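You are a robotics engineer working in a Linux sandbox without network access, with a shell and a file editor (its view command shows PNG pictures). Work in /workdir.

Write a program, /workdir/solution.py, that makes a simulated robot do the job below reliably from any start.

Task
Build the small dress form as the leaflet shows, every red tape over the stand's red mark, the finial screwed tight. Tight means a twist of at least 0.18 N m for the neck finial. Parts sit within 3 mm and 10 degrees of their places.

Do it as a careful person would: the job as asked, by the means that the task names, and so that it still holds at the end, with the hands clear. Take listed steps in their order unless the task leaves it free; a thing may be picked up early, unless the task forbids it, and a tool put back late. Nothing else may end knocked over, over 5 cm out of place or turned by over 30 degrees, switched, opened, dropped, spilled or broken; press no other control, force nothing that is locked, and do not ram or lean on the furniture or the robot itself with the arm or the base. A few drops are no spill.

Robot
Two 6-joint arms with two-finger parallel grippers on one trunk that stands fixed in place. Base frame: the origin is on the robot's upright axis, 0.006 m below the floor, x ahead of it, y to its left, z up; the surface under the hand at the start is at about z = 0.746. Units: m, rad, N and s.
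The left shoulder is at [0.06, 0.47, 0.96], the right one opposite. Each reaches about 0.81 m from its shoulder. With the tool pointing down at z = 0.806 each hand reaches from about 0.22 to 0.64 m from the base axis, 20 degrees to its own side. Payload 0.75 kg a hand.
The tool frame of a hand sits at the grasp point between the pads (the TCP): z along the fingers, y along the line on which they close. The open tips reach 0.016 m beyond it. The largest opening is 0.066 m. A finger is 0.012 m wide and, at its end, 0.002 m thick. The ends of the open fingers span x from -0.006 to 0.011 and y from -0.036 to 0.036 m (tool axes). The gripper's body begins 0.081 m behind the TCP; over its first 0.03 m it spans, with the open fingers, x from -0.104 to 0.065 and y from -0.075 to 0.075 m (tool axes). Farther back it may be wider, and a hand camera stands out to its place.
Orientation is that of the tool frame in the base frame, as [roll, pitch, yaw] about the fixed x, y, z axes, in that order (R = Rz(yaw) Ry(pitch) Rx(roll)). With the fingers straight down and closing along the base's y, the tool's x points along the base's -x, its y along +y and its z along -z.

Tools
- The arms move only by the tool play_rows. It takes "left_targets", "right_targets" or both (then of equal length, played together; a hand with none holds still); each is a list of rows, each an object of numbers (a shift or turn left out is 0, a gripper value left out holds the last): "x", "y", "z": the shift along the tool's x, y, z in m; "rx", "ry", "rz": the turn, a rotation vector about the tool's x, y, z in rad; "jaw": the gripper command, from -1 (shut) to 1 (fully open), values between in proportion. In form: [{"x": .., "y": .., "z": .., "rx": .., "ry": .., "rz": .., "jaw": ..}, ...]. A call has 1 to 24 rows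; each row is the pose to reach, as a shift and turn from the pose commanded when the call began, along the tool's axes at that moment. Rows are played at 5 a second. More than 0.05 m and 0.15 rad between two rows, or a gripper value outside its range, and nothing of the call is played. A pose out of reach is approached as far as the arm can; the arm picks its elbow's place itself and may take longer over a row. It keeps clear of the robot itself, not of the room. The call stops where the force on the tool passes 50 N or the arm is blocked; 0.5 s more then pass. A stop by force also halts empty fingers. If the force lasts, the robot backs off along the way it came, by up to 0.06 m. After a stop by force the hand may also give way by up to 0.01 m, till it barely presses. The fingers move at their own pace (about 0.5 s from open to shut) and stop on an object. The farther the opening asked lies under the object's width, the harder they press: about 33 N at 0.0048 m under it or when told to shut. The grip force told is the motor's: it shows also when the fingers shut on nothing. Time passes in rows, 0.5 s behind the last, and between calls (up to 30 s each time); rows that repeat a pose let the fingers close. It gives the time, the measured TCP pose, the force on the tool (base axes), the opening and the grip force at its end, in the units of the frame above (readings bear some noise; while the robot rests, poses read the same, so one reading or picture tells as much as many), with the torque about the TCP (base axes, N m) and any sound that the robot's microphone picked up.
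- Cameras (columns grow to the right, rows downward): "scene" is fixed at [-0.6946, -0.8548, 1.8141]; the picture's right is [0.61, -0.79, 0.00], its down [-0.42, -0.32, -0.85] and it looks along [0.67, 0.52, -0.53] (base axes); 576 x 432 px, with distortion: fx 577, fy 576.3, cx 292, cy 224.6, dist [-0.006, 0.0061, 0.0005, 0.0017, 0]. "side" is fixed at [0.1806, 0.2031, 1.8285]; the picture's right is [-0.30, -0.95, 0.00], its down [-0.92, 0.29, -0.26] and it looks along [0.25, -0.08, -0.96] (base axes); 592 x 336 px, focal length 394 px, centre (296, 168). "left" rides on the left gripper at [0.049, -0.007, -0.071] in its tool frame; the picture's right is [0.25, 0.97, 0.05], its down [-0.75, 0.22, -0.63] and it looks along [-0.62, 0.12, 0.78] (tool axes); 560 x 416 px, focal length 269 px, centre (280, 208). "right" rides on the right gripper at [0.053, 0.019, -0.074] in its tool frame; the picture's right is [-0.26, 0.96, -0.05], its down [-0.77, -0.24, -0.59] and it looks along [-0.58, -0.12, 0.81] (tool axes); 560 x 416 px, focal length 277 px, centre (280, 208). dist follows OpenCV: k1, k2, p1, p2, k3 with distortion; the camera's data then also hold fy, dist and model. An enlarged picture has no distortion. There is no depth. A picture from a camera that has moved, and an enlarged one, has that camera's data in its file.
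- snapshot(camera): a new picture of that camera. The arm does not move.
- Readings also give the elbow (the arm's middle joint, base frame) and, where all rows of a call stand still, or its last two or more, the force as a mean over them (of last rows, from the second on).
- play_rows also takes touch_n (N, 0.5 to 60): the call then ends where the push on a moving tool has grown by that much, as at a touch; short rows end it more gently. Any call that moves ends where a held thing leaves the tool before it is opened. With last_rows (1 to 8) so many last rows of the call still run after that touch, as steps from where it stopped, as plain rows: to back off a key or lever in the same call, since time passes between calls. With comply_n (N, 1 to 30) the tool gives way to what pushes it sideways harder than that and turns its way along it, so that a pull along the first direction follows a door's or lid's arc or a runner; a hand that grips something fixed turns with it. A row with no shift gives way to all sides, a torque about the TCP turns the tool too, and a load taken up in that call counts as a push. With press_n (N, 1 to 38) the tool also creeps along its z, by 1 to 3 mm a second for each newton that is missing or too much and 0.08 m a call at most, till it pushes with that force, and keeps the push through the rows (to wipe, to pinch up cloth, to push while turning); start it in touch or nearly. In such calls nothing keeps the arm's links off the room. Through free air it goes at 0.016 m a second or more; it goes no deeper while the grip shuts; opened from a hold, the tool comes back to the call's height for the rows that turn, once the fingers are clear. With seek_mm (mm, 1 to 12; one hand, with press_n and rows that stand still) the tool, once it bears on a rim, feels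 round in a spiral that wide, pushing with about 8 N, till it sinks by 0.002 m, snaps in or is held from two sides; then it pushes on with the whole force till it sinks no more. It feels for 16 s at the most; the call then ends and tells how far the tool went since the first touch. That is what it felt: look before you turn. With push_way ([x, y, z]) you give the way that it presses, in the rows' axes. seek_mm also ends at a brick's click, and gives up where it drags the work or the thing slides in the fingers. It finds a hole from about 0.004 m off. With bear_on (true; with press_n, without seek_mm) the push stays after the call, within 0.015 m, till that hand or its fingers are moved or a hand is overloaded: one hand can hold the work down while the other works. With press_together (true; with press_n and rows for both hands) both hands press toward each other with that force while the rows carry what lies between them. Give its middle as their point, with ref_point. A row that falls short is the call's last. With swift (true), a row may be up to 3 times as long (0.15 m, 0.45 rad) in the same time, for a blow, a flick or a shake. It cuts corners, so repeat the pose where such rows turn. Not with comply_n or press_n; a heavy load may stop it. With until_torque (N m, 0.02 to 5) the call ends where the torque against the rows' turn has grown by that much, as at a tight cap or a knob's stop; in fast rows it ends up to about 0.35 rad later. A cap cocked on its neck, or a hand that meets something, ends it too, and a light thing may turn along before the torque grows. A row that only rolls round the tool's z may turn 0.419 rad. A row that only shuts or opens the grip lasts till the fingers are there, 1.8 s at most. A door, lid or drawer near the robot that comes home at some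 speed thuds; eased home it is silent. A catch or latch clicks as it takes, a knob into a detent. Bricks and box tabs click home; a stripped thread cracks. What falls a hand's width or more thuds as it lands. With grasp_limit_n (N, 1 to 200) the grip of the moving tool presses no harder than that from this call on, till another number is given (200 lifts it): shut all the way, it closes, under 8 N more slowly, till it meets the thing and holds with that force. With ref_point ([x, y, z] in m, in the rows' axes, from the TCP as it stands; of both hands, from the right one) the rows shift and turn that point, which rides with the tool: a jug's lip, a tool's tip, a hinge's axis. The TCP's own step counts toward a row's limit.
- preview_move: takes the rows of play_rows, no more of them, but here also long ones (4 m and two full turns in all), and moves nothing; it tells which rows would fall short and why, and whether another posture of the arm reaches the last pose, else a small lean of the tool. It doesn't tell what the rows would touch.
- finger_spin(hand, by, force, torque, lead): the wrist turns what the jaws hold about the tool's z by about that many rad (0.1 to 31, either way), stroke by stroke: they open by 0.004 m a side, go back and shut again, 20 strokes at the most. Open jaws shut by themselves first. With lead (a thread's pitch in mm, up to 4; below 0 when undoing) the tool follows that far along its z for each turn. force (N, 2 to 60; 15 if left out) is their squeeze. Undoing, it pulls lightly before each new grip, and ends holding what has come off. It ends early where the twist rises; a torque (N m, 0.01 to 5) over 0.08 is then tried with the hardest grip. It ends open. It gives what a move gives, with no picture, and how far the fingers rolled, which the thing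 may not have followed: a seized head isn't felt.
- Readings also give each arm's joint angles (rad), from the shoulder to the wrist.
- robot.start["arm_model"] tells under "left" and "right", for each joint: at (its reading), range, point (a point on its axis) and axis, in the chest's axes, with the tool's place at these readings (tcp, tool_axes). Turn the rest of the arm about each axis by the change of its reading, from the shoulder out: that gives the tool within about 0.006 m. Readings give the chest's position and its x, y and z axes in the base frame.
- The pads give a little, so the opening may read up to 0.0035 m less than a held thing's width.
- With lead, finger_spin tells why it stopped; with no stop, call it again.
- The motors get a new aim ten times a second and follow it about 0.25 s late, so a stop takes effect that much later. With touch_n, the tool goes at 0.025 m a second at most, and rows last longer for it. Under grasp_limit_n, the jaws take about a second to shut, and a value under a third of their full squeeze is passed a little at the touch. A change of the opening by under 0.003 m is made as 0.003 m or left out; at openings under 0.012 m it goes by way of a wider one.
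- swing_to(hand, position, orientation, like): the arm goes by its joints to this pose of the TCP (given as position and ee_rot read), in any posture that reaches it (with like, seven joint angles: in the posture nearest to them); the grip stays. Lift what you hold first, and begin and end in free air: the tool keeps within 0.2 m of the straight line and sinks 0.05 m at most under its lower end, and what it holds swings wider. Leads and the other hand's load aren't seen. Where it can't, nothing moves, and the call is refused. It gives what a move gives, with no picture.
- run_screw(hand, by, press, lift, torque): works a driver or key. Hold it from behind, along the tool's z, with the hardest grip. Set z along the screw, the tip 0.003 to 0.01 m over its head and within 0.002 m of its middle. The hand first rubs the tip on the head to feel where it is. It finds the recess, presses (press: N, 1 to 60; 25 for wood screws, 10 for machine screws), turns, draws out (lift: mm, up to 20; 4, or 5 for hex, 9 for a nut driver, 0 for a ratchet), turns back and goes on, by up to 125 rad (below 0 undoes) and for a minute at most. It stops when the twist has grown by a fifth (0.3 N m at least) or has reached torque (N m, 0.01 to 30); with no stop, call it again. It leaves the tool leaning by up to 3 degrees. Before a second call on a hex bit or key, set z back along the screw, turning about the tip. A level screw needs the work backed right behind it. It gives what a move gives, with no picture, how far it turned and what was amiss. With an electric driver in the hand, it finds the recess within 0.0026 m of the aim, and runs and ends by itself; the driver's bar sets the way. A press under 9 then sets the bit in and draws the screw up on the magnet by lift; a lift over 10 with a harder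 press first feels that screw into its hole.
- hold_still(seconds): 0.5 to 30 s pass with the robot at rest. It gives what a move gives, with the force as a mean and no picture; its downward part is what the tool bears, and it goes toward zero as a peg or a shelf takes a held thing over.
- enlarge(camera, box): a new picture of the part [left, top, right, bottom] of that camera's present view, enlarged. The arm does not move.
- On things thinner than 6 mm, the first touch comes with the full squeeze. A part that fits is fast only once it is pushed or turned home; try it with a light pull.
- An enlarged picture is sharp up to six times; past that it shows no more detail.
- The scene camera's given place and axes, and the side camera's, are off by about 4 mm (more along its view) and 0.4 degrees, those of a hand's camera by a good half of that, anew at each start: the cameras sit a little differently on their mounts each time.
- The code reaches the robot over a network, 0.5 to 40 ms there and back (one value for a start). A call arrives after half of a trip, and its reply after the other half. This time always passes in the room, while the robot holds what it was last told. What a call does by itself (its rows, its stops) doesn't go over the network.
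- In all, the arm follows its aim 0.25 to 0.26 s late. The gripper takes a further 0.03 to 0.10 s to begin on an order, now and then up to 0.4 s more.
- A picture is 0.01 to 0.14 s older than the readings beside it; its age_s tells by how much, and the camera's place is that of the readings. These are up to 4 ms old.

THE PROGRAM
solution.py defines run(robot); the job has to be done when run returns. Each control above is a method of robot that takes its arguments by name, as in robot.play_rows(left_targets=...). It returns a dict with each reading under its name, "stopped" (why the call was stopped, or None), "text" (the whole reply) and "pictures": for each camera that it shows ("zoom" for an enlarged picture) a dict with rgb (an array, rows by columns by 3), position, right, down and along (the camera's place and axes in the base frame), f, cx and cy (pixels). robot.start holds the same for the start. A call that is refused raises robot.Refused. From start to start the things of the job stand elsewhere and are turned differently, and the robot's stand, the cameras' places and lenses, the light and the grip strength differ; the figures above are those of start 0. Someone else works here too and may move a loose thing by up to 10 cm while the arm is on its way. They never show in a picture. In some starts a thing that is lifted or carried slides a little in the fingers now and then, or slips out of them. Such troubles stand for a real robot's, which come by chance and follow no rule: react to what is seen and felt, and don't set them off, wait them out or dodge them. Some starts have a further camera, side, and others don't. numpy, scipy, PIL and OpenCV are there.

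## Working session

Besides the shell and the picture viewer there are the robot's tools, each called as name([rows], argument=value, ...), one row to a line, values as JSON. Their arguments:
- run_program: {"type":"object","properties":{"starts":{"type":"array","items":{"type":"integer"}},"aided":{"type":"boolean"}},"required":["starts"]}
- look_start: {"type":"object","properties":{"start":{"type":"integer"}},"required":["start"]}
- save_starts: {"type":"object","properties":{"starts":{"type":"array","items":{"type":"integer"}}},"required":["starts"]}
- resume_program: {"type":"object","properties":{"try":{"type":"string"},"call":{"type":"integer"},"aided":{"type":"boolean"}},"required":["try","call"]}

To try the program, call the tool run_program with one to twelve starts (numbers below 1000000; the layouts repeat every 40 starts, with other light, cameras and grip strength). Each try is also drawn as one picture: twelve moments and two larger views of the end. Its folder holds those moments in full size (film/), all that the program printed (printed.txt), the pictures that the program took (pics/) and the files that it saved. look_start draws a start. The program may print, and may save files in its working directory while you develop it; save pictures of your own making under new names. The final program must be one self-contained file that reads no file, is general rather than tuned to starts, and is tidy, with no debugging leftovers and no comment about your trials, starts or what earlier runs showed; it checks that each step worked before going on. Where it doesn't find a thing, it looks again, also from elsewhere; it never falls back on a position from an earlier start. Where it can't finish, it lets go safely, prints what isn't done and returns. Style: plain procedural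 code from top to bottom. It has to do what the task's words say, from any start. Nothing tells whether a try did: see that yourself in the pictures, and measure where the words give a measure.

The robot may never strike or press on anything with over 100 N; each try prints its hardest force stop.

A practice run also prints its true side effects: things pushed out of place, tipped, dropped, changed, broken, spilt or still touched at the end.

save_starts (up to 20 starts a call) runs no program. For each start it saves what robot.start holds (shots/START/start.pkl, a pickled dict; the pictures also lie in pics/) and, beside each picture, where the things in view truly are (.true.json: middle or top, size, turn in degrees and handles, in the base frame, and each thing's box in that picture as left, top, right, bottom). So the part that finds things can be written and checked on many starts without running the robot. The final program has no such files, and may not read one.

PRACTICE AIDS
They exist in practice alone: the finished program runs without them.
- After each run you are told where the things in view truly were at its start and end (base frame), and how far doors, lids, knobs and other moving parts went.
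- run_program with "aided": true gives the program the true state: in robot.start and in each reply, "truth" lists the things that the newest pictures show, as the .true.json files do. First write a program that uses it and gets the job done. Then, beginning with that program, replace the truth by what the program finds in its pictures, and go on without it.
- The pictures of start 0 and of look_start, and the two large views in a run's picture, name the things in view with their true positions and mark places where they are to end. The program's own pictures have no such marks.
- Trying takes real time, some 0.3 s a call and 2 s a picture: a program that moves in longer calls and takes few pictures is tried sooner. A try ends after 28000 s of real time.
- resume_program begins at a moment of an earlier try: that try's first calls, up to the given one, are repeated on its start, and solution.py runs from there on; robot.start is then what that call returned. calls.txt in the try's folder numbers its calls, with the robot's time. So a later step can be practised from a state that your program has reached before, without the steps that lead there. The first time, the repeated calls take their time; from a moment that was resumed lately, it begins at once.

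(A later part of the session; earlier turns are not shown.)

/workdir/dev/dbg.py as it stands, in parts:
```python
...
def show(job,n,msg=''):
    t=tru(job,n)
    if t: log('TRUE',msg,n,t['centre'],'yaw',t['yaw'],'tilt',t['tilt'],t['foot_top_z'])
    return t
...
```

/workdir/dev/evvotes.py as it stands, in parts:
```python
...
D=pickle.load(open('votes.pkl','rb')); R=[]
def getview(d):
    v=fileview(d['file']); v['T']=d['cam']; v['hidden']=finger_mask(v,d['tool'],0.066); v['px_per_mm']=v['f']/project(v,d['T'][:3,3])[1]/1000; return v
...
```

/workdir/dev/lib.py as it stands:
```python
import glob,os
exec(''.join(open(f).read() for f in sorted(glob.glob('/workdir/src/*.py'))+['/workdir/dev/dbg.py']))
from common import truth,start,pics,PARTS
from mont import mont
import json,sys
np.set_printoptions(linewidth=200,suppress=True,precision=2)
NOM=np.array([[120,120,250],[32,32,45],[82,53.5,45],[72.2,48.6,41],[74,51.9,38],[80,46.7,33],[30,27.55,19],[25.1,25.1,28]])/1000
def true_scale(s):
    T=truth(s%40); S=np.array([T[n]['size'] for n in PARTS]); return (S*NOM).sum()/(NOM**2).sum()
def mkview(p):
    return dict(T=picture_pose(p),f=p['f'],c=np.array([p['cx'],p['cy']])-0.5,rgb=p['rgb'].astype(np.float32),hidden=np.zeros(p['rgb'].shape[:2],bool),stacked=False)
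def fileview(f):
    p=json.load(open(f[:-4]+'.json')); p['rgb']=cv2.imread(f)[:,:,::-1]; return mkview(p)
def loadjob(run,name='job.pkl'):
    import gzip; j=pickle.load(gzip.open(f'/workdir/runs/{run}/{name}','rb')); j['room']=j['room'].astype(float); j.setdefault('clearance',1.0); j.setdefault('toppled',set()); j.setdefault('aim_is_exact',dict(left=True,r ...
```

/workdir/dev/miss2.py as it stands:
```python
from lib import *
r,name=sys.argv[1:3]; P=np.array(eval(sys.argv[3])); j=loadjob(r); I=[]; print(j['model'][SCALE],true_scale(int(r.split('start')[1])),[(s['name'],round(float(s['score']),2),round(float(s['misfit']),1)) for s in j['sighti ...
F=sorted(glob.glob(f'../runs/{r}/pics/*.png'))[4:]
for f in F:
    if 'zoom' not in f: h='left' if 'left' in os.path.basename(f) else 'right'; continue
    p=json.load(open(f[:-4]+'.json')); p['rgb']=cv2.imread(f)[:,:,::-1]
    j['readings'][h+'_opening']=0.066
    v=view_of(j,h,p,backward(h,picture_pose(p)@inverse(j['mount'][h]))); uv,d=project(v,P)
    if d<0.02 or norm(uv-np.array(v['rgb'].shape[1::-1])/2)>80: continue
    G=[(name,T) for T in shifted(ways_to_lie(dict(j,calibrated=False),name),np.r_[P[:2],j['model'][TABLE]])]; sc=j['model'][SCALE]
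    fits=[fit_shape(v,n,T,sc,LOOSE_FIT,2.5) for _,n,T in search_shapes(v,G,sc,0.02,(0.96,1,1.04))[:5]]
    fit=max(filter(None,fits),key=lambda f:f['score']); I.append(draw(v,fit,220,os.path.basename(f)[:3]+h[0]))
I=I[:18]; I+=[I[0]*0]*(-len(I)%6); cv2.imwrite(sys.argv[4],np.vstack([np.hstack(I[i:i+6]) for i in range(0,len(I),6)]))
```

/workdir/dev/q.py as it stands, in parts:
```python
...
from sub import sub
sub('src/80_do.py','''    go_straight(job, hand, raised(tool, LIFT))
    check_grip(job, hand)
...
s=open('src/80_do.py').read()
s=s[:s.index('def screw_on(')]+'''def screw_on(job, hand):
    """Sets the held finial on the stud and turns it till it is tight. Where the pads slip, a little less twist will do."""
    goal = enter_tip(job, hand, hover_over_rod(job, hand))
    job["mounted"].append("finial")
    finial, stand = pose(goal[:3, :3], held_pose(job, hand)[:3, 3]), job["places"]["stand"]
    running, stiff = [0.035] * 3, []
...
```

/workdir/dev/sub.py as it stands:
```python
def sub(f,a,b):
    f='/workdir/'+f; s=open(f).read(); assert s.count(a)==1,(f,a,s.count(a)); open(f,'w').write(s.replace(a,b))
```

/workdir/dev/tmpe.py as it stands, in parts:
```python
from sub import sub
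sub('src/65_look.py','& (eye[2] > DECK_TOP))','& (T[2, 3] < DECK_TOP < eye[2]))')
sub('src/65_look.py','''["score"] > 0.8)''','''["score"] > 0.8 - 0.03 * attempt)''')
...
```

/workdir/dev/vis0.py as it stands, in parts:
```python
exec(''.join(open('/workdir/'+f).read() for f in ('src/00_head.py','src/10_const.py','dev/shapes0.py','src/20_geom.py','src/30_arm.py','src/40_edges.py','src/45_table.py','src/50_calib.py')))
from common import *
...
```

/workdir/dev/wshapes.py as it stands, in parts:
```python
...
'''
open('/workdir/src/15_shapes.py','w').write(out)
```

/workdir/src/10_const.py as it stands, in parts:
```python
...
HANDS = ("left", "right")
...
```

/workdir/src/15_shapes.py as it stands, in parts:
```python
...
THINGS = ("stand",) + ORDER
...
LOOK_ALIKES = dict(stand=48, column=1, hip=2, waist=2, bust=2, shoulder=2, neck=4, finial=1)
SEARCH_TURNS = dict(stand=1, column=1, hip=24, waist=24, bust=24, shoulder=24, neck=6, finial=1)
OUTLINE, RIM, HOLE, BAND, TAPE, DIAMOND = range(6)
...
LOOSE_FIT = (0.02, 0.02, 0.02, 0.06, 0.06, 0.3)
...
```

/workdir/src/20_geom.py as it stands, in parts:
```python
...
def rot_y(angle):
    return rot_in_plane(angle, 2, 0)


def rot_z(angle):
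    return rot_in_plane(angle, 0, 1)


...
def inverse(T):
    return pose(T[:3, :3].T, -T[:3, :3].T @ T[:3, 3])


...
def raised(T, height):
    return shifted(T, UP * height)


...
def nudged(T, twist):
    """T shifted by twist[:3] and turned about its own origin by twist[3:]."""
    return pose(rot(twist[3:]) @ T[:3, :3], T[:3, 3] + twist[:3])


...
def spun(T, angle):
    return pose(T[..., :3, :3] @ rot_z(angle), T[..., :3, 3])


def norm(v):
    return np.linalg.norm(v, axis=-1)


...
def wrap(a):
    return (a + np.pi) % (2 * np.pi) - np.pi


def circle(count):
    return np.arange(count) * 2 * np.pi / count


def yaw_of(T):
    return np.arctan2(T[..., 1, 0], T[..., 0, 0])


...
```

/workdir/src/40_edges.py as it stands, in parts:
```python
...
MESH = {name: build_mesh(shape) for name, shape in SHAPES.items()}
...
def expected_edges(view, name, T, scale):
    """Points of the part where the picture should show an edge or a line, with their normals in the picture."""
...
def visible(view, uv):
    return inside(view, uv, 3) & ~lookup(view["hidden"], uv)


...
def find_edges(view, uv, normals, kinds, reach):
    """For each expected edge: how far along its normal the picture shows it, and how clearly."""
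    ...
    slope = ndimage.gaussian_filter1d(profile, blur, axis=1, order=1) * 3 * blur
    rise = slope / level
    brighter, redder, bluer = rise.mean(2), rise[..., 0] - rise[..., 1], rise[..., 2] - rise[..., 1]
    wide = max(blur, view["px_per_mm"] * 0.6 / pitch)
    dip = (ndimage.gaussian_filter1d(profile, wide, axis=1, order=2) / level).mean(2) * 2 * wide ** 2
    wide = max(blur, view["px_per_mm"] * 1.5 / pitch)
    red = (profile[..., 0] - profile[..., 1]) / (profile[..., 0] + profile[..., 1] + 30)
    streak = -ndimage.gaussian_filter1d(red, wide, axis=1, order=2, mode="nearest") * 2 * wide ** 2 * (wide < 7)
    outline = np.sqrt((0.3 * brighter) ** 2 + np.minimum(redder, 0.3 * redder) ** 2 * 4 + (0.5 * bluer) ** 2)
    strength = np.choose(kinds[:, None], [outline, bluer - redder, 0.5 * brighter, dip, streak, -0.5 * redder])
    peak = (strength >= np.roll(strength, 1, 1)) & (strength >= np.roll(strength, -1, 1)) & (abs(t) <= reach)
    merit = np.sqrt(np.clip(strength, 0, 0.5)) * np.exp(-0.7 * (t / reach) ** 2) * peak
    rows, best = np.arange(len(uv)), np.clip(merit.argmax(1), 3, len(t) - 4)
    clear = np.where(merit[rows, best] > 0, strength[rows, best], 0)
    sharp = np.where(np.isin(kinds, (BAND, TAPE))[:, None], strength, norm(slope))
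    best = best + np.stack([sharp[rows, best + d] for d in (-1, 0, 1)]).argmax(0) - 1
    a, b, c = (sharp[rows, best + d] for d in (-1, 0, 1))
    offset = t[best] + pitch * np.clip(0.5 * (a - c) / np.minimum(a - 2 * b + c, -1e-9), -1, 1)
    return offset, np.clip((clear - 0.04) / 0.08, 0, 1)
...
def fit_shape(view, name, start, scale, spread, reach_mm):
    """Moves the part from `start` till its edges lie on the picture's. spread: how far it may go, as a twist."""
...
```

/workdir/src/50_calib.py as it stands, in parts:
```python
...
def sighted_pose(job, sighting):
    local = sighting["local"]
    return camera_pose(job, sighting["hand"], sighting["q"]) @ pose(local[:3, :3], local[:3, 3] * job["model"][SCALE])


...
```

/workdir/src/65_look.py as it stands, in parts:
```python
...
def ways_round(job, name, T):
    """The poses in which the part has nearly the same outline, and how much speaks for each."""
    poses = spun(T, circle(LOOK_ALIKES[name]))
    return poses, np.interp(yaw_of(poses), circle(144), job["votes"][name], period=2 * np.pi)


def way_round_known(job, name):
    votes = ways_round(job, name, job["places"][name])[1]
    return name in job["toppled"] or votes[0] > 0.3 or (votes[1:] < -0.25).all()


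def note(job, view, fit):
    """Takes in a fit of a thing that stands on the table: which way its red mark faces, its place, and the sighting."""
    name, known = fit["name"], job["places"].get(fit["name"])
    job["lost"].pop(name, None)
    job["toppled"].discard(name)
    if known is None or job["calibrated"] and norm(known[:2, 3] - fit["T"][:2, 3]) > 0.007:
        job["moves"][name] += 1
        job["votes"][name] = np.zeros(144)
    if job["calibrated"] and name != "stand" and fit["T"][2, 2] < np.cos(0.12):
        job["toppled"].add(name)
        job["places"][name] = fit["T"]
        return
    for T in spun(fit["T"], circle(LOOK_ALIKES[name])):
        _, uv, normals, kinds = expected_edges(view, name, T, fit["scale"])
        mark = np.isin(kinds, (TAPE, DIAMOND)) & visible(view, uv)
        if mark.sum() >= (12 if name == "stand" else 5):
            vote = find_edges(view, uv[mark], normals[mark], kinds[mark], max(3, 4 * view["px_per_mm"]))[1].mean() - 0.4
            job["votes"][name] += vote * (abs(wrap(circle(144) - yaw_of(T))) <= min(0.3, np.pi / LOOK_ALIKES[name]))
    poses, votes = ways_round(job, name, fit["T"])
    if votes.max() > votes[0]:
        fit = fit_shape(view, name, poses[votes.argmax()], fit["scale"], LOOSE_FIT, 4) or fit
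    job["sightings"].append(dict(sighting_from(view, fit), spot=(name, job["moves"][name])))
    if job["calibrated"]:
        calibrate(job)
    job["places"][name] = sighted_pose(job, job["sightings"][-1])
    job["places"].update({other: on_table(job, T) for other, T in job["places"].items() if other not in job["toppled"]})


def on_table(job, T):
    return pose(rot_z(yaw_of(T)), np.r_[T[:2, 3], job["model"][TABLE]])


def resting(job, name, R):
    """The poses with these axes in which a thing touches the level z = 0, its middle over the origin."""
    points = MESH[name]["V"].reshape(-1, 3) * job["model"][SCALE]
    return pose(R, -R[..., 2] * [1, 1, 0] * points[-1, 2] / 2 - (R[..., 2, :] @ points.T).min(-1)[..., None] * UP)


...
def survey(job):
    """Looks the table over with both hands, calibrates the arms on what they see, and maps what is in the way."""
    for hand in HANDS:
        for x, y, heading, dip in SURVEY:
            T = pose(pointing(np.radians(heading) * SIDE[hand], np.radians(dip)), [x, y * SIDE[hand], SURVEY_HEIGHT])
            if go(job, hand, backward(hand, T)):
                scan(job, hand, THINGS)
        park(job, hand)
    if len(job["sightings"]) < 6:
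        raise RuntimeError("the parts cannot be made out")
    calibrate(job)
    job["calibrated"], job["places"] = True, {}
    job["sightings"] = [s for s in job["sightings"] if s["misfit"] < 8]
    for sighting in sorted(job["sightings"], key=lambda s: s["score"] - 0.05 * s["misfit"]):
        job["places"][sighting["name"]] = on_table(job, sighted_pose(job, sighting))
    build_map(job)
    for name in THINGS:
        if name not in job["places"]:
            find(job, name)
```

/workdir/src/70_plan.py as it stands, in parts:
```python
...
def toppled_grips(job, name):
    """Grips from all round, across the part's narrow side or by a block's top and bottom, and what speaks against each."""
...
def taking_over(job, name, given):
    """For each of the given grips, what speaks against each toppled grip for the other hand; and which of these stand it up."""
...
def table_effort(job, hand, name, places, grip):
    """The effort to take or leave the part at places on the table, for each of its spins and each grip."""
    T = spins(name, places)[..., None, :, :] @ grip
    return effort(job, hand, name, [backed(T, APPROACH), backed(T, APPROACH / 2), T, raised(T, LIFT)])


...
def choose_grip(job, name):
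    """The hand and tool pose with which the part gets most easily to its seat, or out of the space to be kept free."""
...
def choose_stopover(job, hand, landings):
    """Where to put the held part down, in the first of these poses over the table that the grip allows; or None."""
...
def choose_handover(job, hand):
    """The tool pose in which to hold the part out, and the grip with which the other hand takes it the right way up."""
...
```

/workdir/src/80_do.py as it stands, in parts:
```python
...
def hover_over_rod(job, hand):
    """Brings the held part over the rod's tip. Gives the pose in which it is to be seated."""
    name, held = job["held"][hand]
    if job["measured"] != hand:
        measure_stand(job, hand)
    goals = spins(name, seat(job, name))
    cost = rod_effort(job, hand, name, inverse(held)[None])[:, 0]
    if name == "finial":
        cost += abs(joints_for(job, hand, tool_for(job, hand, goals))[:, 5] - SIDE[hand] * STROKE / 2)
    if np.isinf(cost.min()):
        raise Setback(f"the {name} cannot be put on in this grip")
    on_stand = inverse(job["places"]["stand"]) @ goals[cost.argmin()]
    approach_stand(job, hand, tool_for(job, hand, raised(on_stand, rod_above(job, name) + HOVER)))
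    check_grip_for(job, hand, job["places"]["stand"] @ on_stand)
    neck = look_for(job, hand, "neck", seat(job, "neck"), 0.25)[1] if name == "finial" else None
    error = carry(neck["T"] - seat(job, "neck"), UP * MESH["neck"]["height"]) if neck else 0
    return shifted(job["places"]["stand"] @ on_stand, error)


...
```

```bash
cd /workdir && cat src/70_plan.py
```

```text
# ---------------------------------------------------------------- choosing hands and grips

def no_room(job, why):
    """Breaks the step off, and makes do with less clearance from now on."""
    job["clearance"] *= 0.55
    raise Setback(why)


def grips(job, name, skew=0.0, rise=0.0):
    """Tool poses, in the part's frame, that take it across its narrow side with the fingertips clear of its foot."""
    height, points, found = GRIP_HEIGHT[name] + rise, MESH[name]["V"] * job["model"][SCALE], [np.zeros((0, 4, 4))]
    reach_down = 0.016 * np.sin(GRIP_DIPS) + 0.0085 * abs(np.cos(GRIP_DIPS)) + 0.004
    back = np.where(np.sin(GRIP_DIPS) > 0.8, np.maximum(reach_down - height, 0) / np.sin(GRIP_DIPS), 0.01 if rise else 0.005)
    z = np.maximum(height, reach_down - back * np.sin(GRIP_DIPS))
    for heading in circle(LOOK_ALIKES[name]) + skew:
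        closing, R = rot_z(heading)[:, 1], pointing(heading, GRIP_DIPS)
        across = points[points[..., 2] > height - 0.021] @ closing
        if np.ptp(across) < FULL_OPENING - 0.005:
            found.append(backed(pose(R, closing * (across.max() + across.min()) / 2 + z[:, None] * UP - PAD_MIDDLE * R[..., 0]), back))
    return np.concatenate(found)


def toppled_grips(job, name):
    """Grips from all round, across the part's narrow side or by a block's top and bottom, and what speaks against each."""
    points, block = MESH[name]["V"].reshape(-1, 3) * job["model"][SCALE], jaws_for(name) == FULL_OPENING
    middle = np.maximum((points.min(0) + points.max(0)) / 2, [-1, -1, GRIP_HEIGHT[name] if name == "column" else 0.013])
    sides = rot_z(circle(1 if block else 2 if name in ROUND else 8) / 2)
    sides = sides if name in ROUND else np.r_[sides, [rot([np.pi / 2, 0, 0])]]
    R = (sides[:, None, None] @ rot_y(circle(24))[:, None] @ rot_z(circle(2))).reshape(-1, 3, 3)
    back = np.arange(0.003, 0.03 if block else 0.012, 0.008)[:, None] + np.zeros(len(R))
    deep = back < ((middle - points) @ R[..., 2].T).max(0) + 0.002
    return backed(pose(R, middle - PAD_MIDDLE * R[..., 0]), back)[deep], (back[deep] / 0.013) ** 2


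def taking_over(job, name, given):
    """For each of the given grips, what speaks against each toppled grip for the other hand; and which of these stand it up."""
    grip, drawback = toppled_grips(job, name)
    balls = hand_balls(0.6 * jaws_for(name))
    centres, radii = np.array([carry(T, balls[:, :3]) for T in grip]), balls[:, 3]
    upright = (centres[..., 2] > 0.003 + 1.3 * radii).all(1)
    gap = np.zeros((len(given), len(grip)))
    for k, T in enumerate(given):
        gap[k, upright] = (norm(centres[upright, :, None] - carry(T, balls[:, :3])) - radii - radii[:, None]).min((1, 2))
    return np.where(gap > 0.004, drawback + 3 * np.exp(-gap / 0.008), np.inf), upright


def all_grips(job, name):
    """The grips, with those for tight corners that are askew or high up, and what speaks against each."""
    if name in job["toppled"]:
        grip, drawback = toppled_grips(job, name)
        onward, upright = taking_over(job, name, grip)
        return grip, drawback + np.where(upright, 0, NEW_GRIP + onward.min(1))
    skews = GRIP_SKEWS[:1 if name in ROUND else 9 if name == "neck" else None]
    rises = [0.0] + [MESH[name]["height"] * job["model"][SCALE] - 0.006 - GRIP_HEIGHT[name]] * (name in ORDER[:4])
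    kinds = [(grips(job, name, skew, rise), abs(skew) * (1 if name == "neck" else 3) + 1.5 * bool(rise)) for rise in rises for skew in skews]
    return np.concatenate([grip for grip, _ in kinds]), np.concatenate([np.full(len(grip), cost) for grip, cost in kinds])


def jaws_for(name):
    return 0.052 if name in ROUND + ("neck", "stand") else FULL_OPENING


def effort(job, hand, name, tools, skip=()):
    """How awkward it is to pass through a list of tool poses (each of any leading shape); infinite if it can't be done."""
    q = joints_for(job, hand, np.stack(tools, -3))
    room = joint_room(q).min(-1)
    possible = (room > 0.04 * (job["clearance"] - 1)) & (abs(np.diff(q, axis=-2)).max((-1, -2)) < 0.8)
    cost = np.full(room.shape, np.inf)
    if possible.any():
        gap, radii = ball_gaps(job, hand, q[possible], jaws_for(name), skip={name, *skip} - {"stand"})
        ease = gap / (0.0015 + 0.25 * radii)
        crowded = np.where(ease.min((-1, -2)) > job["clearance"], 0.1 * np.exp(1 - np.maximum(ease, 0)).sum(-1).max(-1), np.inf)
        cost[possible] = np.exp(-room[possible] / 0.1) + crowded
    return cost


def spins(name, places):
    """The poses that amount to the same for this part, along a new axis."""
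    return spun(places[..., None, :, :], circle(24 if name in ROUND else 1))


def table_effort(job, hand, name, places, grip):
    """The effort to take or leave the part at places on the table, for each of its spins and each grip."""
    T = spins(name, places)[..., None, :, :] @ grip
    return effort(job, hand, name, [backed(T, APPROACH), backed(T, APPROACH / 2), T, raised(T, LIFT)])


def rod_above(job, name):
    """The length of rod that stands above the part's seat."""
    return (MESH["stand"]["height"] - SEAT[name]) * job["model"][SCALE]


def seating_effort(job, hand, name, T):
    """The effort to bring the part down the rod and let it go with the tool at T."""
    way = [raised(T, height) for height in np.linspace(rod_above(job, name) + HOVER, 0, 6)]
    cost = effort(job, hand, name, way + [backed(T, APPROACH / 2)] + [backed(T, APPROACH)] * (name not in ORDER[-2:]))
    return np.where((T[..., 2, 2] < -0.995) | (name != "finial"), cost, np.inf)


def rod_effort(job, hand, name, grip):
    """The effort to seat the part, for each of its spins and each grip."""
    return seating_effort(job, hand, name, spins(name, seat(job, name))[:, None] @ grip)


def reaches(spots):
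    """The level distance of spots from either shoulder."""
    return np.array([norm((spots - SHOULDER[hand])[..., :2]) for hand in HANDS])


def table_spots(job, margin):
    spots = cell_centres()[job["table"] > margin]
    return np.c_[spots, np.full(len(spots), job["model"][TABLE])]


def stopovers(job, name):
    """Free places where the part can be set down for a new grip, and the least effort from each to its seat."""
    radius, rng, grip = MESH[name]["radius"] * job["model"][SCALE], job["random"], grips(job, name)
    spots = table_spots(job, radius + 0.025)
    reach = reaches(spots)
    free = np.minimum(gaps(job, spots + 0.008 * UP, (name,)), post_gaps(spots, job["kept_free"]))
    good = (free > radius + 0.015) & (reach.min(0) < 0.68) & (reach.min(0) > 0.25)
    spots = spots[good][np.argsort(reach.max(0)[good] + rng.uniform(0, 4, good.sum()))[:40]]
    places = pose(rot_z(circle(1 if name in ROUND else 12) + rng.uniform(0, 1, (len(spots), 1))), spots[:, None]).reshape(-1, 4, 4)
    at_place = np.hstack([table_effort(job, hand, name, places, grip).min(1) for hand in HANDS])
    from_grip = np.hstack([rod_effort(job, hand, name, grip).min(0) for hand in HANDS])
    for _ in range(3):
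        from_place = NEW_GRIP + (at_place + from_grip).min(1)
        from_grip = np.minimum(from_grip, (at_place + from_place[:, None]).min(0, initial=np.inf))
    crowded = np.exp((radius - gaps(job, places[:, :3, 3], (name,))) / 0.05)
    return places, np.minimum(from_place, 4) / 2 + 3 * crowded if job["kept_free"] else from_place


def choose_grip(job, name):
    """The hand and tool pose with which the part gets most easily to its seat, or out of the space to be kept free."""
    grip, drawback = all_grips(job, name)
    taking = np.array([table_effort(job, hand, name, job["places"][name], grip) for hand in HANDS]) + drawback
    taking += job["random"].uniform(0, 0.2, taking.shape) * job["setbacks"]
    cost = taking + np.array([rod_effort(job, hand, name, grip).min(0, keepdims=True) for hand in HANDS])
    if name in job["toppled"]:
        cost = taking
    elif job["kept_free"]:
        cost[:] = np.inf
    if cost.min() > taking.min() + NEW_GRIP:
        places, onward = stopovers(job, name)
        for h, k in np.argwhere(taking.min(1) < np.sort(taking.min(1), None)[:17][-1]):
            leaving = table_effort(job, HANDS[h], name, places, grip[k:k + 1]).min((1, 2))
            cost[h, :, k] = np.minimum(cost[h, :, k], taking[h, :, k] + (leaving + onward).min(initial=np.inf))
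    h, spin, k = np.unravel_index(cost.argmin(), cost.shape)
    return (HANDS[h], spins(name, job["places"][name])[spin] @ grip[k]) if np.isfinite(cost.min()) else None


def choose_stopover(job, hand, landings):
    """Where to put the held part down, in the first of these poses over the table that the grip allows; or None."""
    name, held = job["held"][hand]
    places, onward = (np.concatenate(pair) for pair in zip(stopovers(job, name), stopovers(job, name)))
    for landing in landings:
        cost = table_effort(job, hand, name, places, landing[None] @ inverse(held))[..., 0] + np.minimum(onward, 10)[:, None]
        if np.isfinite(cost).any():
            return spins(name, places)[np.unravel_index(cost.argmin(), cost.shape)] @ landing
    return None


def choose_handover(job, hand):
    """The tool pose in which to hold the part out, and the grip with which the other hand takes it the right way up."""
    (name, held), rng = job["held"][hand], job["random"]
    drawback = taking_over(job, name, [inverse(held)])[0][0]
    grip, drawback = toppled_grips(job, name)[0][np.isfinite(drawback)], drawback[np.isfinite(drawback)]
    spots = rng.uniform([0.25, -0.15, 0.15], [0.5, 0.15, 0.4], (4000, 3)) + UP * job["model"][TABLE]
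    giving = pose(Rotation.random(4000, rng).as_matrix(), spots)
    giving = giving[(gaps(job, spots) > 0.08) & (SIDE[hand] * giving[:, 1, 2] < -0.4)]
    taking = giving[:, None] @ held @ grip
    cost = effort(job, hand, name, [giving, backed(giving, APPROACH)])[:, None] + drawback + SIDE[OTHER[hand]] * taking[..., 1, 2]
    cost += effort(job, OTHER[hand], name, [backed(taking, 1.3 * APPROACH), backed(taking, APPROACH / 2), taking])
    if not np.isfinite(cost).any():
        return None, None
    k, g = np.unravel_index(cost.argmin(), cost.shape)
    return giving[k], grip[g]


def choose_press(job, hand, middle):
    """The tool pose that sets the fingertips on the foot of a stand with this middle; None if they cannot get there."""
    dips = np.radians([[41], [139]])
    R = pointing(circle(48) + np.pi * (dips > np.pi / 2), dips).reshape(-1, 3, 3)
    tips = np.r_[middle[:2], job["model"][TABLE] + 0.017] - unit(R[..., 2] * [1, 1, 0]) * 0.042 * job["model"][SCALE]
    T = pose(R, tips - R @ FINGER[0].mean(0))
    loose = dict(job, places={name: P for name, P in job["places"].items() if name != "stand"})
    cost = effort(loose, hand, "stand", [backed(T, APPROACH), backed(T, APPROACH / 2), T])
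    cost += np.exp(-joint_room(joints_for(job, hand, raised(T, -0.02))) / 0.1)
    return T[cost.argmin()] if np.isfinite(cost.min()) else None


# ---------------------------------------------------------------- choosing a place for the stand

def at_turn_of(job, name, stand):
    """The job as it would be at this part's turn with the stand at this pose, the other loose parts left aside."""
    return dict(job, places={"stand": stand}, mounted=list(ORDER[:ORDER.index(name)]))


def mounting_effort(job, stand, names, drift=DRIFT):
    """The effort to put these parts on, should the stand creep away from the arm meanwhile."""
    crept = {hand: shifted(stand, unit((stand[:3, 3] - SHOULDER[hand]) * [1, 1, 0]) * drift * job["clearance"]) for hand in HANDS}
    return sum(min(rod_effort(at_turn_of(job, name, crept[hand]), hand, name, grips(job, name)).min() for hand in HANDS) ** 2
               for name in names)


def can_take(job, name, place):
    return any(np.isfinite(table_effort(job, hand, name, place, all_grips(job, name)[0] if awkward else grips(job, name))).any()
               for awkward in (False, True) for hand in HANDS)


def shut_in(job, stand, drift=DRIFT):
    """The parts that could not be taken with the stand near this pose."""
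    return {name for name, T in job["places"].items() for crept in shifted(stand, rot_z(circle(4))[..., 0] * drift * job["clearance"])
            if name != "stand" and not can_take(at_turn_of(job, name, crept), name, T)}


def stand_is_handy(job):
    """Whether both hands reach the stand, all parts can be put on it, and it bars the way to none."""
    stand = job["places"]["stand"]
    return (reaches(stand[:3, 3]).max() < 0.755 and not shut_in(job, stand, 0.6 * DRIFT)
            and all(mounting_effort(job, stand, [name], 0.6 * DRIFT) < 0.8 for name in ORDER[len(job["mounted"]):]))


def in_the_way(job, centres, radii):
    """The loose parts that these balls would touch."""
    return {name for name, T in job["places"].items() if name != "stand" and (post_gaps(centres, posts(job, name, T)) - radii).min() < 0.012}


def best_hold(job, way):
    """For the stand's poses along a slide: the effort, hand, hold low on the rod, and swept balls of the easiest way to do it."""
    height = SEAT[ORDER[len(job["mounted"])]] * job["model"][SCALE] + 0.022
    holds = backed(pose(pointing(circle(4)[:, None], GRIP_DIPS), height * UP), 0.005).reshape(-1, 4, 4)
    tools, options = list(way[:, None] @ holds), [(np.inf,)]
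    for hand in HANDS:
        q = joints_for(job, hand, np.array([backed(tools[0], APPROACH)] + tools + [backed(tools[-1], APPROACH)]))
        cost = effort(dict(job, places={}), hand, "stand", tools)
        for k in (0, -1) if np.isfinite(cost).any() else ():
            cost += effort(dict(job, places={"stand": way[k]}), hand, "stand", [backed(tools[k], d) for d in (APPROACH, APPROACH / 2, 0)]) / 2
        for k in np.flatnonzero(np.isfinite(cost)):
            balls = arm_balls(job, hand, q[:, k], jaws_for("stand"))
            options.append((cost[k] + NEW_GRIP * len(in_the_way(job, *balls)), hand, holds[k], balls))
    return min(options, key=lambda option: option[0])


def choose_slide(job):
    """A short slide after which all parts can be put on the stand: hand, hold, goal, the space it needs and the parts in that."""
    stand, radius = job["places"]["stand"], MESH["stand"]["radius"] * job["model"][SCALE]
    spots = np.r_[[stand[:3, 3]], job["random"].permutation(table_spots(job, radius + 0.015))]
    (near, far), options = np.sort(reaches(spots), 0), []
    longest = 0.1 + 1.5 * max(near[0] - 0.48, far[0] - 0.76, 0)
    for spot in spots[(near < 0.53) & (far < 0.735) & (norm(spots - stand[:3, 3]) < longest)][:90]:
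        line = np.linspace(stand[:3, 3], spot, 9)[1:]
        if (gaps(job, line + 0.008 * UP, THINGS) > radius + np.linspace(0, 0.02, 8)).all():
            cost = 4 * norm(spot - stand[:3, 3]) + NEW_GRIP * len(in_the_way(job, line, radius))
            cost += 3 * mounting_effort(job, pose(stand[:3, :3], spot), ["finial"])
            for turn in np.radians(np.arange(-84, 85, 12)):
                # The fingers can only turn the heavy foot while it slides.
                stuck = max(abs(turn) - 6 * norm(spot - stand[:3, 3]), 0)
                options.append((cost + 0.5 * abs(turn) + 10 * stuck, np.r_[spot - stand[:3, 3], 0, 0, turn]))
    movable, plans = {name for name in ORDER if name in job["places"] and can_take(job, name, job["places"][name])}, []
    for cost, twist in sorted(options, key=lambda option: option[0]):
        if len(plans) > 20 or cost >= min([np.inf] + [plan[0] for plan in plans]):
            break
        way = np.array([nudged(stand, share * twist) for share in np.linspace(0, 1, 9)])
        cost += 3 * mounting_effort(job, way[-1], ["hip"])
        holding, *hold = best_hold(job, way) if np.isfinite(cost) else (np.inf,)
        if hold:
            hand, hold, (centres, radii) = hold
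            hindered = shut_in(job, way[-1])
            cost += holding + NEW_GRIP * len(hindered) + mounting_effort(job, way[-1], ORDER[len(job["mounted"]):-1])
            hindered |= in_the_way(job, centres, radii) | in_the_way(job, way[1:, :3, 3], radius)
            space = [(*T[:2, 3], radius + 0.04, 1.0) for T in way]
            space += [(*c[:2], r, 1.0) for step in centres for c, r in zip(step, radii) if c[2] - r < stand[2, 3] + 0.06]
            plans += [(cost, hand, hold, way[-1], space, hindered)] * bool(np.isfinite(cost) and hindered <= movable)
    if not plans:
        no_room(job, "no place can be found for the stand")
    return min(plans, key=lambda plan: plan[0])[1:]
```

```bash
cd /workdir/dev && ls ../runs/044_start64/ | grep job5; cat > /tmp/f.py <<'E'
import sys; sys.path.insert(0,'/workdir/dev')
from lib import *
j=loadjob('044_start64','job529.pkl'); name='finial'
for c in (1,0.3,0):
    j['clearance']=c
    grip,d0=toppled_grips(j,name); onward,upright=taking_over(j,name,grip); print(len(grip),upright.sum(),np.isfinite(onward.min(1)).sum())
    for h in HANDS:
        e=table_effort(j,h,name,j['places'][name],grip); ok=np.isfinite(e.min(0)); print(h,ok.sum(),(ok&upright).sum())
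        print(' feasible dips',sorted(set(np.degrees(np.arcsin(-grip[ok,2,2])).round().tolist())),'upright dips',sorted(set(np.degrees(np.arcsin(-grip[upright,2,2])).round().tolist())))
E
python3 /tmp/f.py; cat ../src/55_map.py
```

```text
job521.pkl
job529.pkl
192 28 76
left 4 0
 feasible dips [-0.0] upright dips [45.0, 60.0, 75.0, 90.0]
right 0 0
 feasible dips [] upright dips [45.0, 60.0, 75.0, 90.0]
192 28 76
left 4 0
 feasible dips [-0.0] upright dips [45.0, 60.0, 75.0, 90.0]
right 4 0
 feasible dips [-0.0] upright dips [45.0, 60.0, 75.0, 90.0]
192 28 76
left 4 0
 feasible dips [-0.0] upright dips [45.0, 60.0, 75.0, 90.0]
right 4 0
 feasible dips [-0.0] upright dips [45.0, 60.0, 75.0, 90.0]

# ---------------------------------------------------------------- what is in the way

def cell_centres():
    return MAP_CORNER + CELL * np.indices(MAP_CELLS[:2]).transpose(1, 2, 0)


def sample_map(grid, points):
    return ndimage.map_coordinates(grid, np.moveaxis((points[..., :2] - MAP_CORNER) / CELL, -1, 0), order=1, mode="nearest")


def shows(view, mask, points):
    uv, depth = project(view, points)
    return (depth > 0.02) & inside(view, uv) & lookup(mask, uv)


def table_axes(bare):
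    """Unit vectors toward the table's back and along it, from the run of its borders."""
    smooth = ndimage.gaussian_filter(ndimage.binary_fill_holes(bare).astype(float), 3)
    slope = (ndimage.sobel(smooth, 0) + 1j * ndimage.sobel(smooth, 1)) * (cell_centres()[..., 0] > DECK_FRONT + 0.08)
    angles = np.radians(np.arange(-45, 45))
    angle = max(angles, key=lambda a: (abs(slope) * np.exp(12 * (np.cos(4 * (np.angle(slope) - a)) - 1))).sum())
    return rot_z(angle)[:2, :2].T


def build_map(job):
    """Takes for free only the space through which a camera has seen a bare top, and keeps the distance to the rest."""
    z, xy = job["model"][TABLE], cell_centres()
    views = [dict(view, T=camera_pose(job, view["hand"], view["q"]), bare=like_tint(view, job["tint"][view["hand"]]))
             for view in job["views"]]
    ground = np.dstack([xy, np.full(xy.shape[:2], z)])
    bare = np.any([shows(view, view["bare"], ground) for view in views] + [job["table"] > 0], 0)
    for name, T in job["places"].items():
        for x, y, radius, _ in posts(job, name, T):
            bare |= norm(xy - [x, y]) < radius + 0.012
    labels, _ = ndimage.label(ndimage.binary_opening(ndimage.binary_closing(bare, np.ones((3, 3))), iterations=2))
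    bare = labels == 1 + np.bincount(labels.ravel())[1:].argmax()
    back, along = table_axes(bare)
    depth, width = xy @ back, xy @ along
    before, behind = depth < depth[bare].min() + 0.025, depth > depth[bare].max() + 0.01
    beside = ~before & ~behind & (width < width[bare].min() + 0.02) & (width > width[bare].min() - 0.4)
    clear = bare | before
    for view in views:
        zone = (sample_map(beside * 1.0, on_level(view, pixel_grid(view), z)) > 0.5) & ~view["hidden"] & (view["rgb"][..., 1] > 80)
        if zone.sum() > 8000:
            view["bare"] = view["bare"] | like_tint(view, common_tints(tint(view)[zone & ~view["bare"]])[0]) & zone
            clear |= shows(view, view["bare"], ground) & beside
    clear = ndimage.binary_closing(clear, np.ones((3, 3))) | (xy[..., 0] < DECK_FRONT + 0.03)
    heights = CELL * np.arange(MAP_CELLS[2])
    solid = ~clear[..., None] & (heights < TALLEST_THING)
    cells = np.argwhere(solid)
    points = np.r_[MAP_CORNER, z] + CELL * cells
    solid[tuple(cells[np.any([shows(view, view["bare"], points) for view in views], 0)].T)] = False
    labels, _ = ndimage.label(solid)
    solid &= np.isin(labels, labels[..., 0])
    solid |= behind[..., None] | (xy[..., :1] < DECK_FRONT) & (z + heights < DECK_TOP)
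    for hand in HANDS:
        solid |= (norm(xy - SHOULDER[hand][:2]) < 0.065)[..., None] & (z + heights < SHOULDER[hand][2] + 0.03)
    job["room"] = (ndimage.distance_transform_edt(~solid) - ndimage.distance_transform_edt(solid) - 0.5 + solid) * CELL
    job["table"] = ndimage.distance_transform_edt(bare & (xy[..., 0] > DECK_FRONT)) * CELL


def part_balls(job, name):
    """Balls that cover a part, in its own frame."""
    mesh = MESH[name]
    across = mesh["rows"][:, 2:].max()
    spread = max(mesh["radius"] - across, 0)
    balls = [(x, 0, z * mesh["height"], across + 0.002) for x in {-spread, spread} for z in (0.25, 0.75)]
    return np.array(balls) * job["model"][SCALE]


def seat(job, name):
    return raised(job["places"]["stand"], SEAT[name] * job["model"][SCALE])


def standing(job):
    """The poses of the things on the table and on the rod."""
    return {**job["places"], **{name: seat(job, name) for name in job["mounted"] if "stand" in job["places"]}}


def posts(job, name, T):
    """Upright cylinders (x, y, radius, top) that cover a thing."""
    top = carry(T, MESH[name]["V"][:, ::9] * job["model"][SCALE])[..., 2].max()
    if name == "stand":
        return {(*T[:2, 3], MESH[name]["radius"] * job["model"][SCALE], T[2, 3] + 0.01), (*T[:2, 3], 0.006, top)}
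    return {(*carry(T, ball[:3])[:2].round(4), ball[3] - 0.002, top) for ball in part_balls(job, name)}


def hand_balls(jaws):
    finger = FINGER_BALLS + [0, jaws / 2, 0, 0]
    return np.r_[HAND_BALLS, finger, finger * [1, -1, 1, 1]]


def arm_balls(job, hand, q, jaws, load=None):
    """Centres and radii of balls that cover the arm, with its load (a part's name and its pose in the tool) last."""
    T, elbow, wrist, _ = links(hand, q + job["model"][OFFSETS[hand]])
    balls = hand_balls(jaws)
    if load:
        held = part_balls(job, load[0])
        balls = np.r_[balls, np.c_[carry(load[1], held[:, :3]), held[:, 3]]]
    steps = np.linspace(0.15, 1, 7)[:, None]
    centres = np.concatenate([wrist[..., None, :] * (1 - steps) + elbow[..., None, :] * steps,
                              balls[:, :3] @ np.swapaxes(T[..., :3, :3], -1, -2) + T[..., None, :3, 3]], -2)
    return carry(foot_error(job, hand), centres), np.r_[np.full(len(steps), LINK_RADIUS), balls[:, 3]]


def post_gaps(centres, cylinders):
    gap = np.full(centres.shape[:-1], np.inf)
    for x, y, radius, top in cylinders:
        out, above = np.hypot(centres[..., 0] - x, centres[..., 1] - y) - radius, centres[..., 2] - top
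        gap = np.minimum(gap, np.where((out > 0) & (above > 0), np.hypot(out, above), np.maximum(out, above)))
    return gap


def gaps(job, centres, skip=()):
    """Distance from each point to the nearest thing, the table's top left aside."""
    cylinders = [post for name, T in standing(job).items() if name not in skip for post in posts(job, name, T)]
    cylinders += [(*at[:2], 0.13, job["model"][TABLE] + 1.1 * MESH[name]["height"]) for name, at in job["lost"].items()]
    cells = np.moveaxis((centres - np.r_[MAP_CORNER, job["model"][TABLE]]) / CELL, -1, 0)
    return np.minimum(ndimage.map_coordinates(job["room"], cells, order=1, mode="nearest"), post_gaps(centres, cylinders))


def ball_gaps(job, hand, q, jaws, skip):
    """How far each of the arm's balls keeps from the table and the things, and their radii."""
    centres, radii = arm_balls(job, hand, q, jaws)
    return np.minimum(gaps(job, centres, skip), centres[..., 2] - job["model"][TABLE]) - radii, radii


def slack(job, hand, q):
    """How far the arm, with what it holds, would keep from things and the other arm, for joint angles of any leading shape."""
    centres, radii = arm_balls(job, hand, q, opening(job, hand), job["held"][hand])
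    others, sizes = arm_balls(job, OTHER[hand], joints(job, OTHER[hand]), opening(job, OTHER[hand]), job["held"][OTHER[hand]])
    apart = (norm(centres[..., None, :] - others) - sizes).min(-1)
    return (np.min([gaps(job, centres), centres[..., 2] - job["model"][TABLE], apart], 0) - radii).min(-1)
```

```bash
cd /workdir && cat > dev/evfit.py <<'E'
from evvotes import *
out=[]
for d in D[::2]:
    v=getview(d); f=fit_shape(v,d['name'],nudged(d['T'],np.array([.0005,-.0005,.0005,.01,.01,.02])),d['scale'],LOOSE_FIT,2.5)
    out.append((THINGS.index(d['name']),f['score'],np.degrees(np.arccos(f['T'][2,2])),1000*norm(f['T'][:3,3]-d['T'][:3,3]),np.percentile(v['rgb'][...,1],98)))
a=np.array(out)
for b in (0,1):
  for k in (0,2,3,4,5,6):
    x=a[(a[:,0]==k)&((a[:,4]>215)==b)]; print(b,THINGS[k],len(x),'score',np.percentile(x[:,1],[5,25,50]),'tilt',np.percentile(x[:,2],[50,90]),'shift',np.percentile(x[:,3],[50,90]))
E
cd dev; python3 evfit.py; cd ..; cat > /tmp/e.py <<'E'
import sys; sys.path.insert(0,'dev')
from sub import sub
sub('src/40_edges.py','''    outline = np.sqrt((0.3 * brighter) ** 2 + np.minimum(redder, 0.3 * redder) ** 2 * 4 + (0.5 * bluer) ** 2)
    strength = np.choose(kinds[:, None], [outline, bluer - redder, 0.5 * brighter, dip, streak, -0.5 * redder])
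''','''    # Glare washes the colours out, so brightness counts for more there.
    glare = np.clip((ndimage.maximum_filter1d(profile[..., 1], 9, axis=1) - 185) / 35, 0, 1)
    outline = np.sqrt(((0.3 + 0.7 * glare) * brighter) ** 2 + np.minimum(redder, 0.3 * redder) ** 2 * 4 + (0.5 * bluer) ** 2)
    rim = np.maximum(bluer - redder, -0.7 * glare * brighter)
    strength = np.choose(kinds[:, None], [outline, rim, 0.5 * brighter, dip, streak, -0.5 * redder])
''')
E
python3 /tmp/e.py; cd dev; echo; python3 evfit.py;  python3 miss2.py 044_start66 neck "[0.479,0.028,0.751]" /tmp/b.png >/dev/null
```

```text
0 stand 35 score [0.83 0.89 0.92] tilt [0.13 0.3 ] shift [0.02 0.43]
0 hip 55 score [0.87 0.9  0.93] tilt [0.14 0.25] shift [0.01 0.08]
0 waist 49 score [0.86 0.93 0.95] tilt [0.12 0.28] shift [0.02 0.1 ]
0 bust 61 score [0.77 0.86 0.89] tilt [0.17 0.51] shift [0.04 0.5 ]
0 shoulder 40 score [0.86 0.91 0.94] tilt [0.15 0.28] shift [0.02 0.1 ]
0 neck 46 score [0.66 0.74 0.88] tilt [0.33 3.68] shift [0.13 2.72]
1 stand 24 score [0.82 0.87 0.92] tilt [0.13 0.23] shift [0.01 0.12]
1 hip 35 score [0.78 0.84 0.89] tilt [0.13 0.23] shift [0.02 0.1 ]
1 waist 46 score [0.82 0.9  0.94] tilt [0.14 0.22] shift [0.03 0.19]
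1 bust 30 score [0.75 0.84 0.88] tilt [0.17 0.45] shift [0.04 0.29]
1 shoulder 47 score [0.79 0.88 0.92] tilt [0.16 0.3 ] shift [0.03 0.12]
1 neck 18 score [0.67 0.79 0.85] tilt [0.29 2.48] shift [0.09 0.39]

0 stand 35 score [0.83 0.89 0.93] tilt [0.13 0.3 ] shift [0.02 0.43]
0 hip 55 score [0.87 0.91 0.93] tilt [0.14 0.25] shift [0.02 0.09]
0 waist 49 score [0.89 0.93 0.95] tilt [0.11 0.26] shift [0.03 0.12]
0 bust 61 score [0.77 0.86 0.89] tilt [0.18 0.51] shift [0.05 0.47]
0 shoulder 40 score [0.87 0.91 0.94] tilt [0.15 0.28] shift [0.02 0.1 ]
0 neck 46 score [0.66 0.74 0.9 ] tilt [0.31 3.68] shift [0.16 2.66]
1 stand 24 score [0.85 0.87 0.93] tilt [0.13 0.23] shift [0.02 0.12]
1 hip 35 score [0.86 0.9  0.92] tilt [0.13 0.22] shift [0.03 0.18]
1 waist 46 score [0.89 0.94 0.96] tilt [0.13 0.23] shift [0.06 0.19]
1 bust 30 score [0.81 0.85 0.89] tilt [0.14 0.38] shift [0.07 0.48]
1 shoulder 47 score [0.84 0.9  0.93] tilt [0.17 0.3 ] shift [0.04 0.15]
1 neck 18 score [0.72 0.79 0.89] tilt [0.27 2.24] shift [0.28 1.15]
```

View /tmp/b.png

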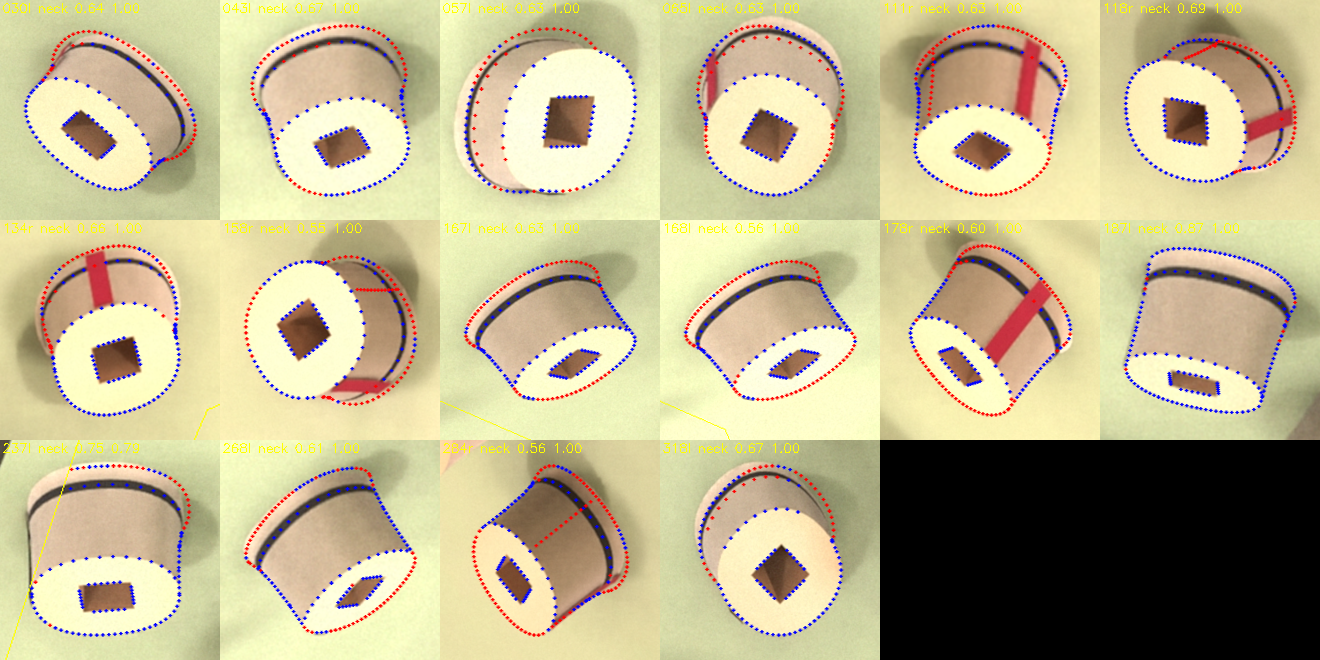

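```bash
cd /workdir && cat > /tmp/e.py <<'E'
import sys; sys.path.insert(0,'dev')
from sub import sub
sub('src/15_shapes.py','shoulder=24, neck=6,','shoulder=24, neck=12,')
sub('src/65_look.py','''    votes = ways_round(job, name, job["places"][name])[1]
    return name in job["toppled"] or votes[0] > 0.3 or (votes[1:] < -0.25).all()
''','''    """Whether the red mark has been seen where it is taken to be, or missed twice on each other side."""
    votes = ways_round(job, name, job["places"][name])[1]
    return name in job["toppled"] or votes[0] > max(0, *votes[1:], 0) + 0.3 or (votes[1:] < min(votes[0], 0) - 0.7).all()


def mark_votes(view, fit):
    """For 144 headings of the fitted thing: how much speaks for or against it, by where its red mark would show."""
    name, votes = fit["name"], np.zeros(144)
    for T in spun(fit["T"], circle(LOOK_ALIKES[name])):
        _, uv, normals, kinds = expected_edges(view, name, T, fit["scale"])
        mark = np.isin(kinds, (TAPE, DIAMOND)) & visible(view, uv)
        if mark.sum() >= (12 if name == "stand" else 5):
            vote = find_edges(view, uv[mark], normals[mark], kinds[mark], max(3, 4 * view["px_per_mm"]))[1].mean() - 0.4
            votes += vote * (abs(wrap(circle(144) - yaw_of(T))) <= min(0.3, np.pi / LOOK_ALIKES[name]))
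    return votes
''')
sub('src/65_look.py','''    for T in spun(fit["T"], circle(LOOK_ALIKES[name])):
        _, uv, normals, kinds = expected_edges(view, name, T, fit["scale"])
        mark = np.isin(kinds, (TAPE, DIAMOND)) & visible(view, uv)
        if mark.sum() >= (12 if name == "stand" else 5):
            vote = find_edges(view, uv[mark], normals[mark], kinds[mark], max(3, 4 * view["px_per_mm"]))[1].mean() - 0.4
            job["votes"][name] += vote * (abs(wrap(circle(144) - yaw_of(T))) <= min(0.3, np.pi / LOOK_ALIKES[name]))
    poses''','''    shown = mark_votes(view, fit)
    job["votes"][name] = job["votes"][name] + shown
    poses''')
sub('src/65_look.py','spot=(name, job["moves"][name])))','spot=(name, job["moves"][name]), votes=shown))')
sub('src/65_look.py','''        job["places"][sighting["name"]] = on_table(job, sighted_pose(job, sighting))
''','''        job["places"][sighting["name"]] = on_table(job, sighted_pose(job, sighting))
    for name, T in job["places"].items():
        job["votes"][name] = sum(s["votes"] for s in job["sightings"] if s["name"] == name)
        poses, votes = ways_round(job, name, T)
        job["places"][name] = poses[votes.argmax()]
''')
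sub('src/65_look.py','votes[0] > max(0, *votes[1:], 0) + 0.3 or','votes[0] > 0.3 or')
sub('src/80_do.py','''UP * MESH["neck"]["height"]) if neck else 0''','''UP * MESH["neck"]["height"]) * [1, 1, 0] if neck else 0''')
sub('src/70_plan.py','NEW_GRIP + onward.min(1))','NEW_GRIP + onward.min(1, initial=10))')
E
python3 /tmp/e.py; grep -n "votes" src/*.py | grep -v "^src/65"; cd dev; python3 miss2.py 044_start66 neck "[0.479,0.028,0.751]" /tmp/b.png >/dev/null; cat > /tmp/f.py <<'E'
import sys; sys.path.insert(0,'/workdir/dev')
from lib import *
j=loadjob('044_start64','job529.pkl'); name='finial'; j['clearance']=1.0
for k in range(3):
    h,tool=choose_grip(j,name); j['held'][h]=(name,inverse(tool)@j['places'].pop(name))
    upright = resting(j, name, rot_y(np.array(sorted(np.arange(-5, 6) * 0.09, key=abs))))
    lying = resting(j, name, np.r_[rot_y(np.pi / 2) @ rot_z(circle(4)[::-1]), [rot_y(np.pi)]])
    p=choose_stopover(j,h,upright); print(h,p is not None)
    if p is not None: break
    print(choose_handover(j,h)[0] is not None)
    p=choose_stopover(j, h, np.r_[upright, lying, raised(lying, 0.008), raised(lying, 0.02)]); print(p); j['places'][name]=p; j['held'][h]=None
E
python3 /tmp/f.py; grep -B8 -A3 "sticks" ../runs/044_start51/log.txt | cut -c1-150
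```

```text
src/80_do.py:76:    job["votes"][name] = 0.5 * (abs(wrap(circle(144) - yaw_of(T))) < 0.5) * (name not in job["toppled"])
src/88_job.py:15:        kept_free=[], clearance=1.0, places={}, lost={}, toppled=set(), moves=dict.fromkeys(THINGS, 0), votes={},
left False
False
[[-0.   -0.14 -0.99  0.27]
 [ 0.   -0.99  0.14  0.04]
 [-1.    0.    0.    0.76]
 [ 0.    0.    0.    1.  ]]
left False
True
[[-0.    0.26 -0.96  0.27]
 [-0.   -0.96 -0.26  0.06]
 [-1.    0.    0.    0.76]
 [ 0.    0.    0.    1.  ]]
left False
False
[[-0.    0.57 -0.82  0.24]
 [-0.   -0.82 -0.57  0.04]
 [-1.    0.    0.    0.76]
 [ 0.    0.    0.    1.  ]]
 > thread_on right call 370 t 559 cpu 58
  look 373 left stand True 0.96 0.87 off [-0.  -1.2 -0.9  0.3 -0.  -0. ] err [-0.9  0.2 -1.8 -0.5  0. ]
  in hand 374 bust 0.83 1.0 opening 0.0472 moved [-0.7 -0.8 -1.5 -0.3  0.2 -0.9] err [-1.1  1.5 -0.2 -0.7  0. ]
  in hand 377 bust 0.83 1.0 opening 0.0472 moved [ 0.5  1.2  1.5  0.3 -0.3  0.6] err [-0.9  1.8  0.1  0.2  1. ]
  AT TIP bust right true miss [ 2.06 -1.33] yaw -0.2
  lower 85 (tip-8) lag 2.6 [0.55 0.19] [1.0, 1.1, 2.5]
  lower 67 (tip-26) lag 3.0 [-1.27  1.2 ] [-1.3, 0.5, 2.7]
  lower 48 (tip-45) lag 10.4 [-1.27  1.4 ] [0.6, -0.9, 9.0]
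 SETBACK 393 the bust sticks on the rod
 > thread_on right call 393 t 590 cpu 59
  look 395 right stand True 0.99 0.64 off [-0.1 -0.4  0.2  0.  -0.1 -0.2] err [-1.   1.  -0.6  0.3  0. ]
  look 398 right stand True 0.98 0.64 off [-0.4  0.3 -0.7  0.   0.   0.2] err [-1.4  1.3 -1.6  0.5  0. ]
```

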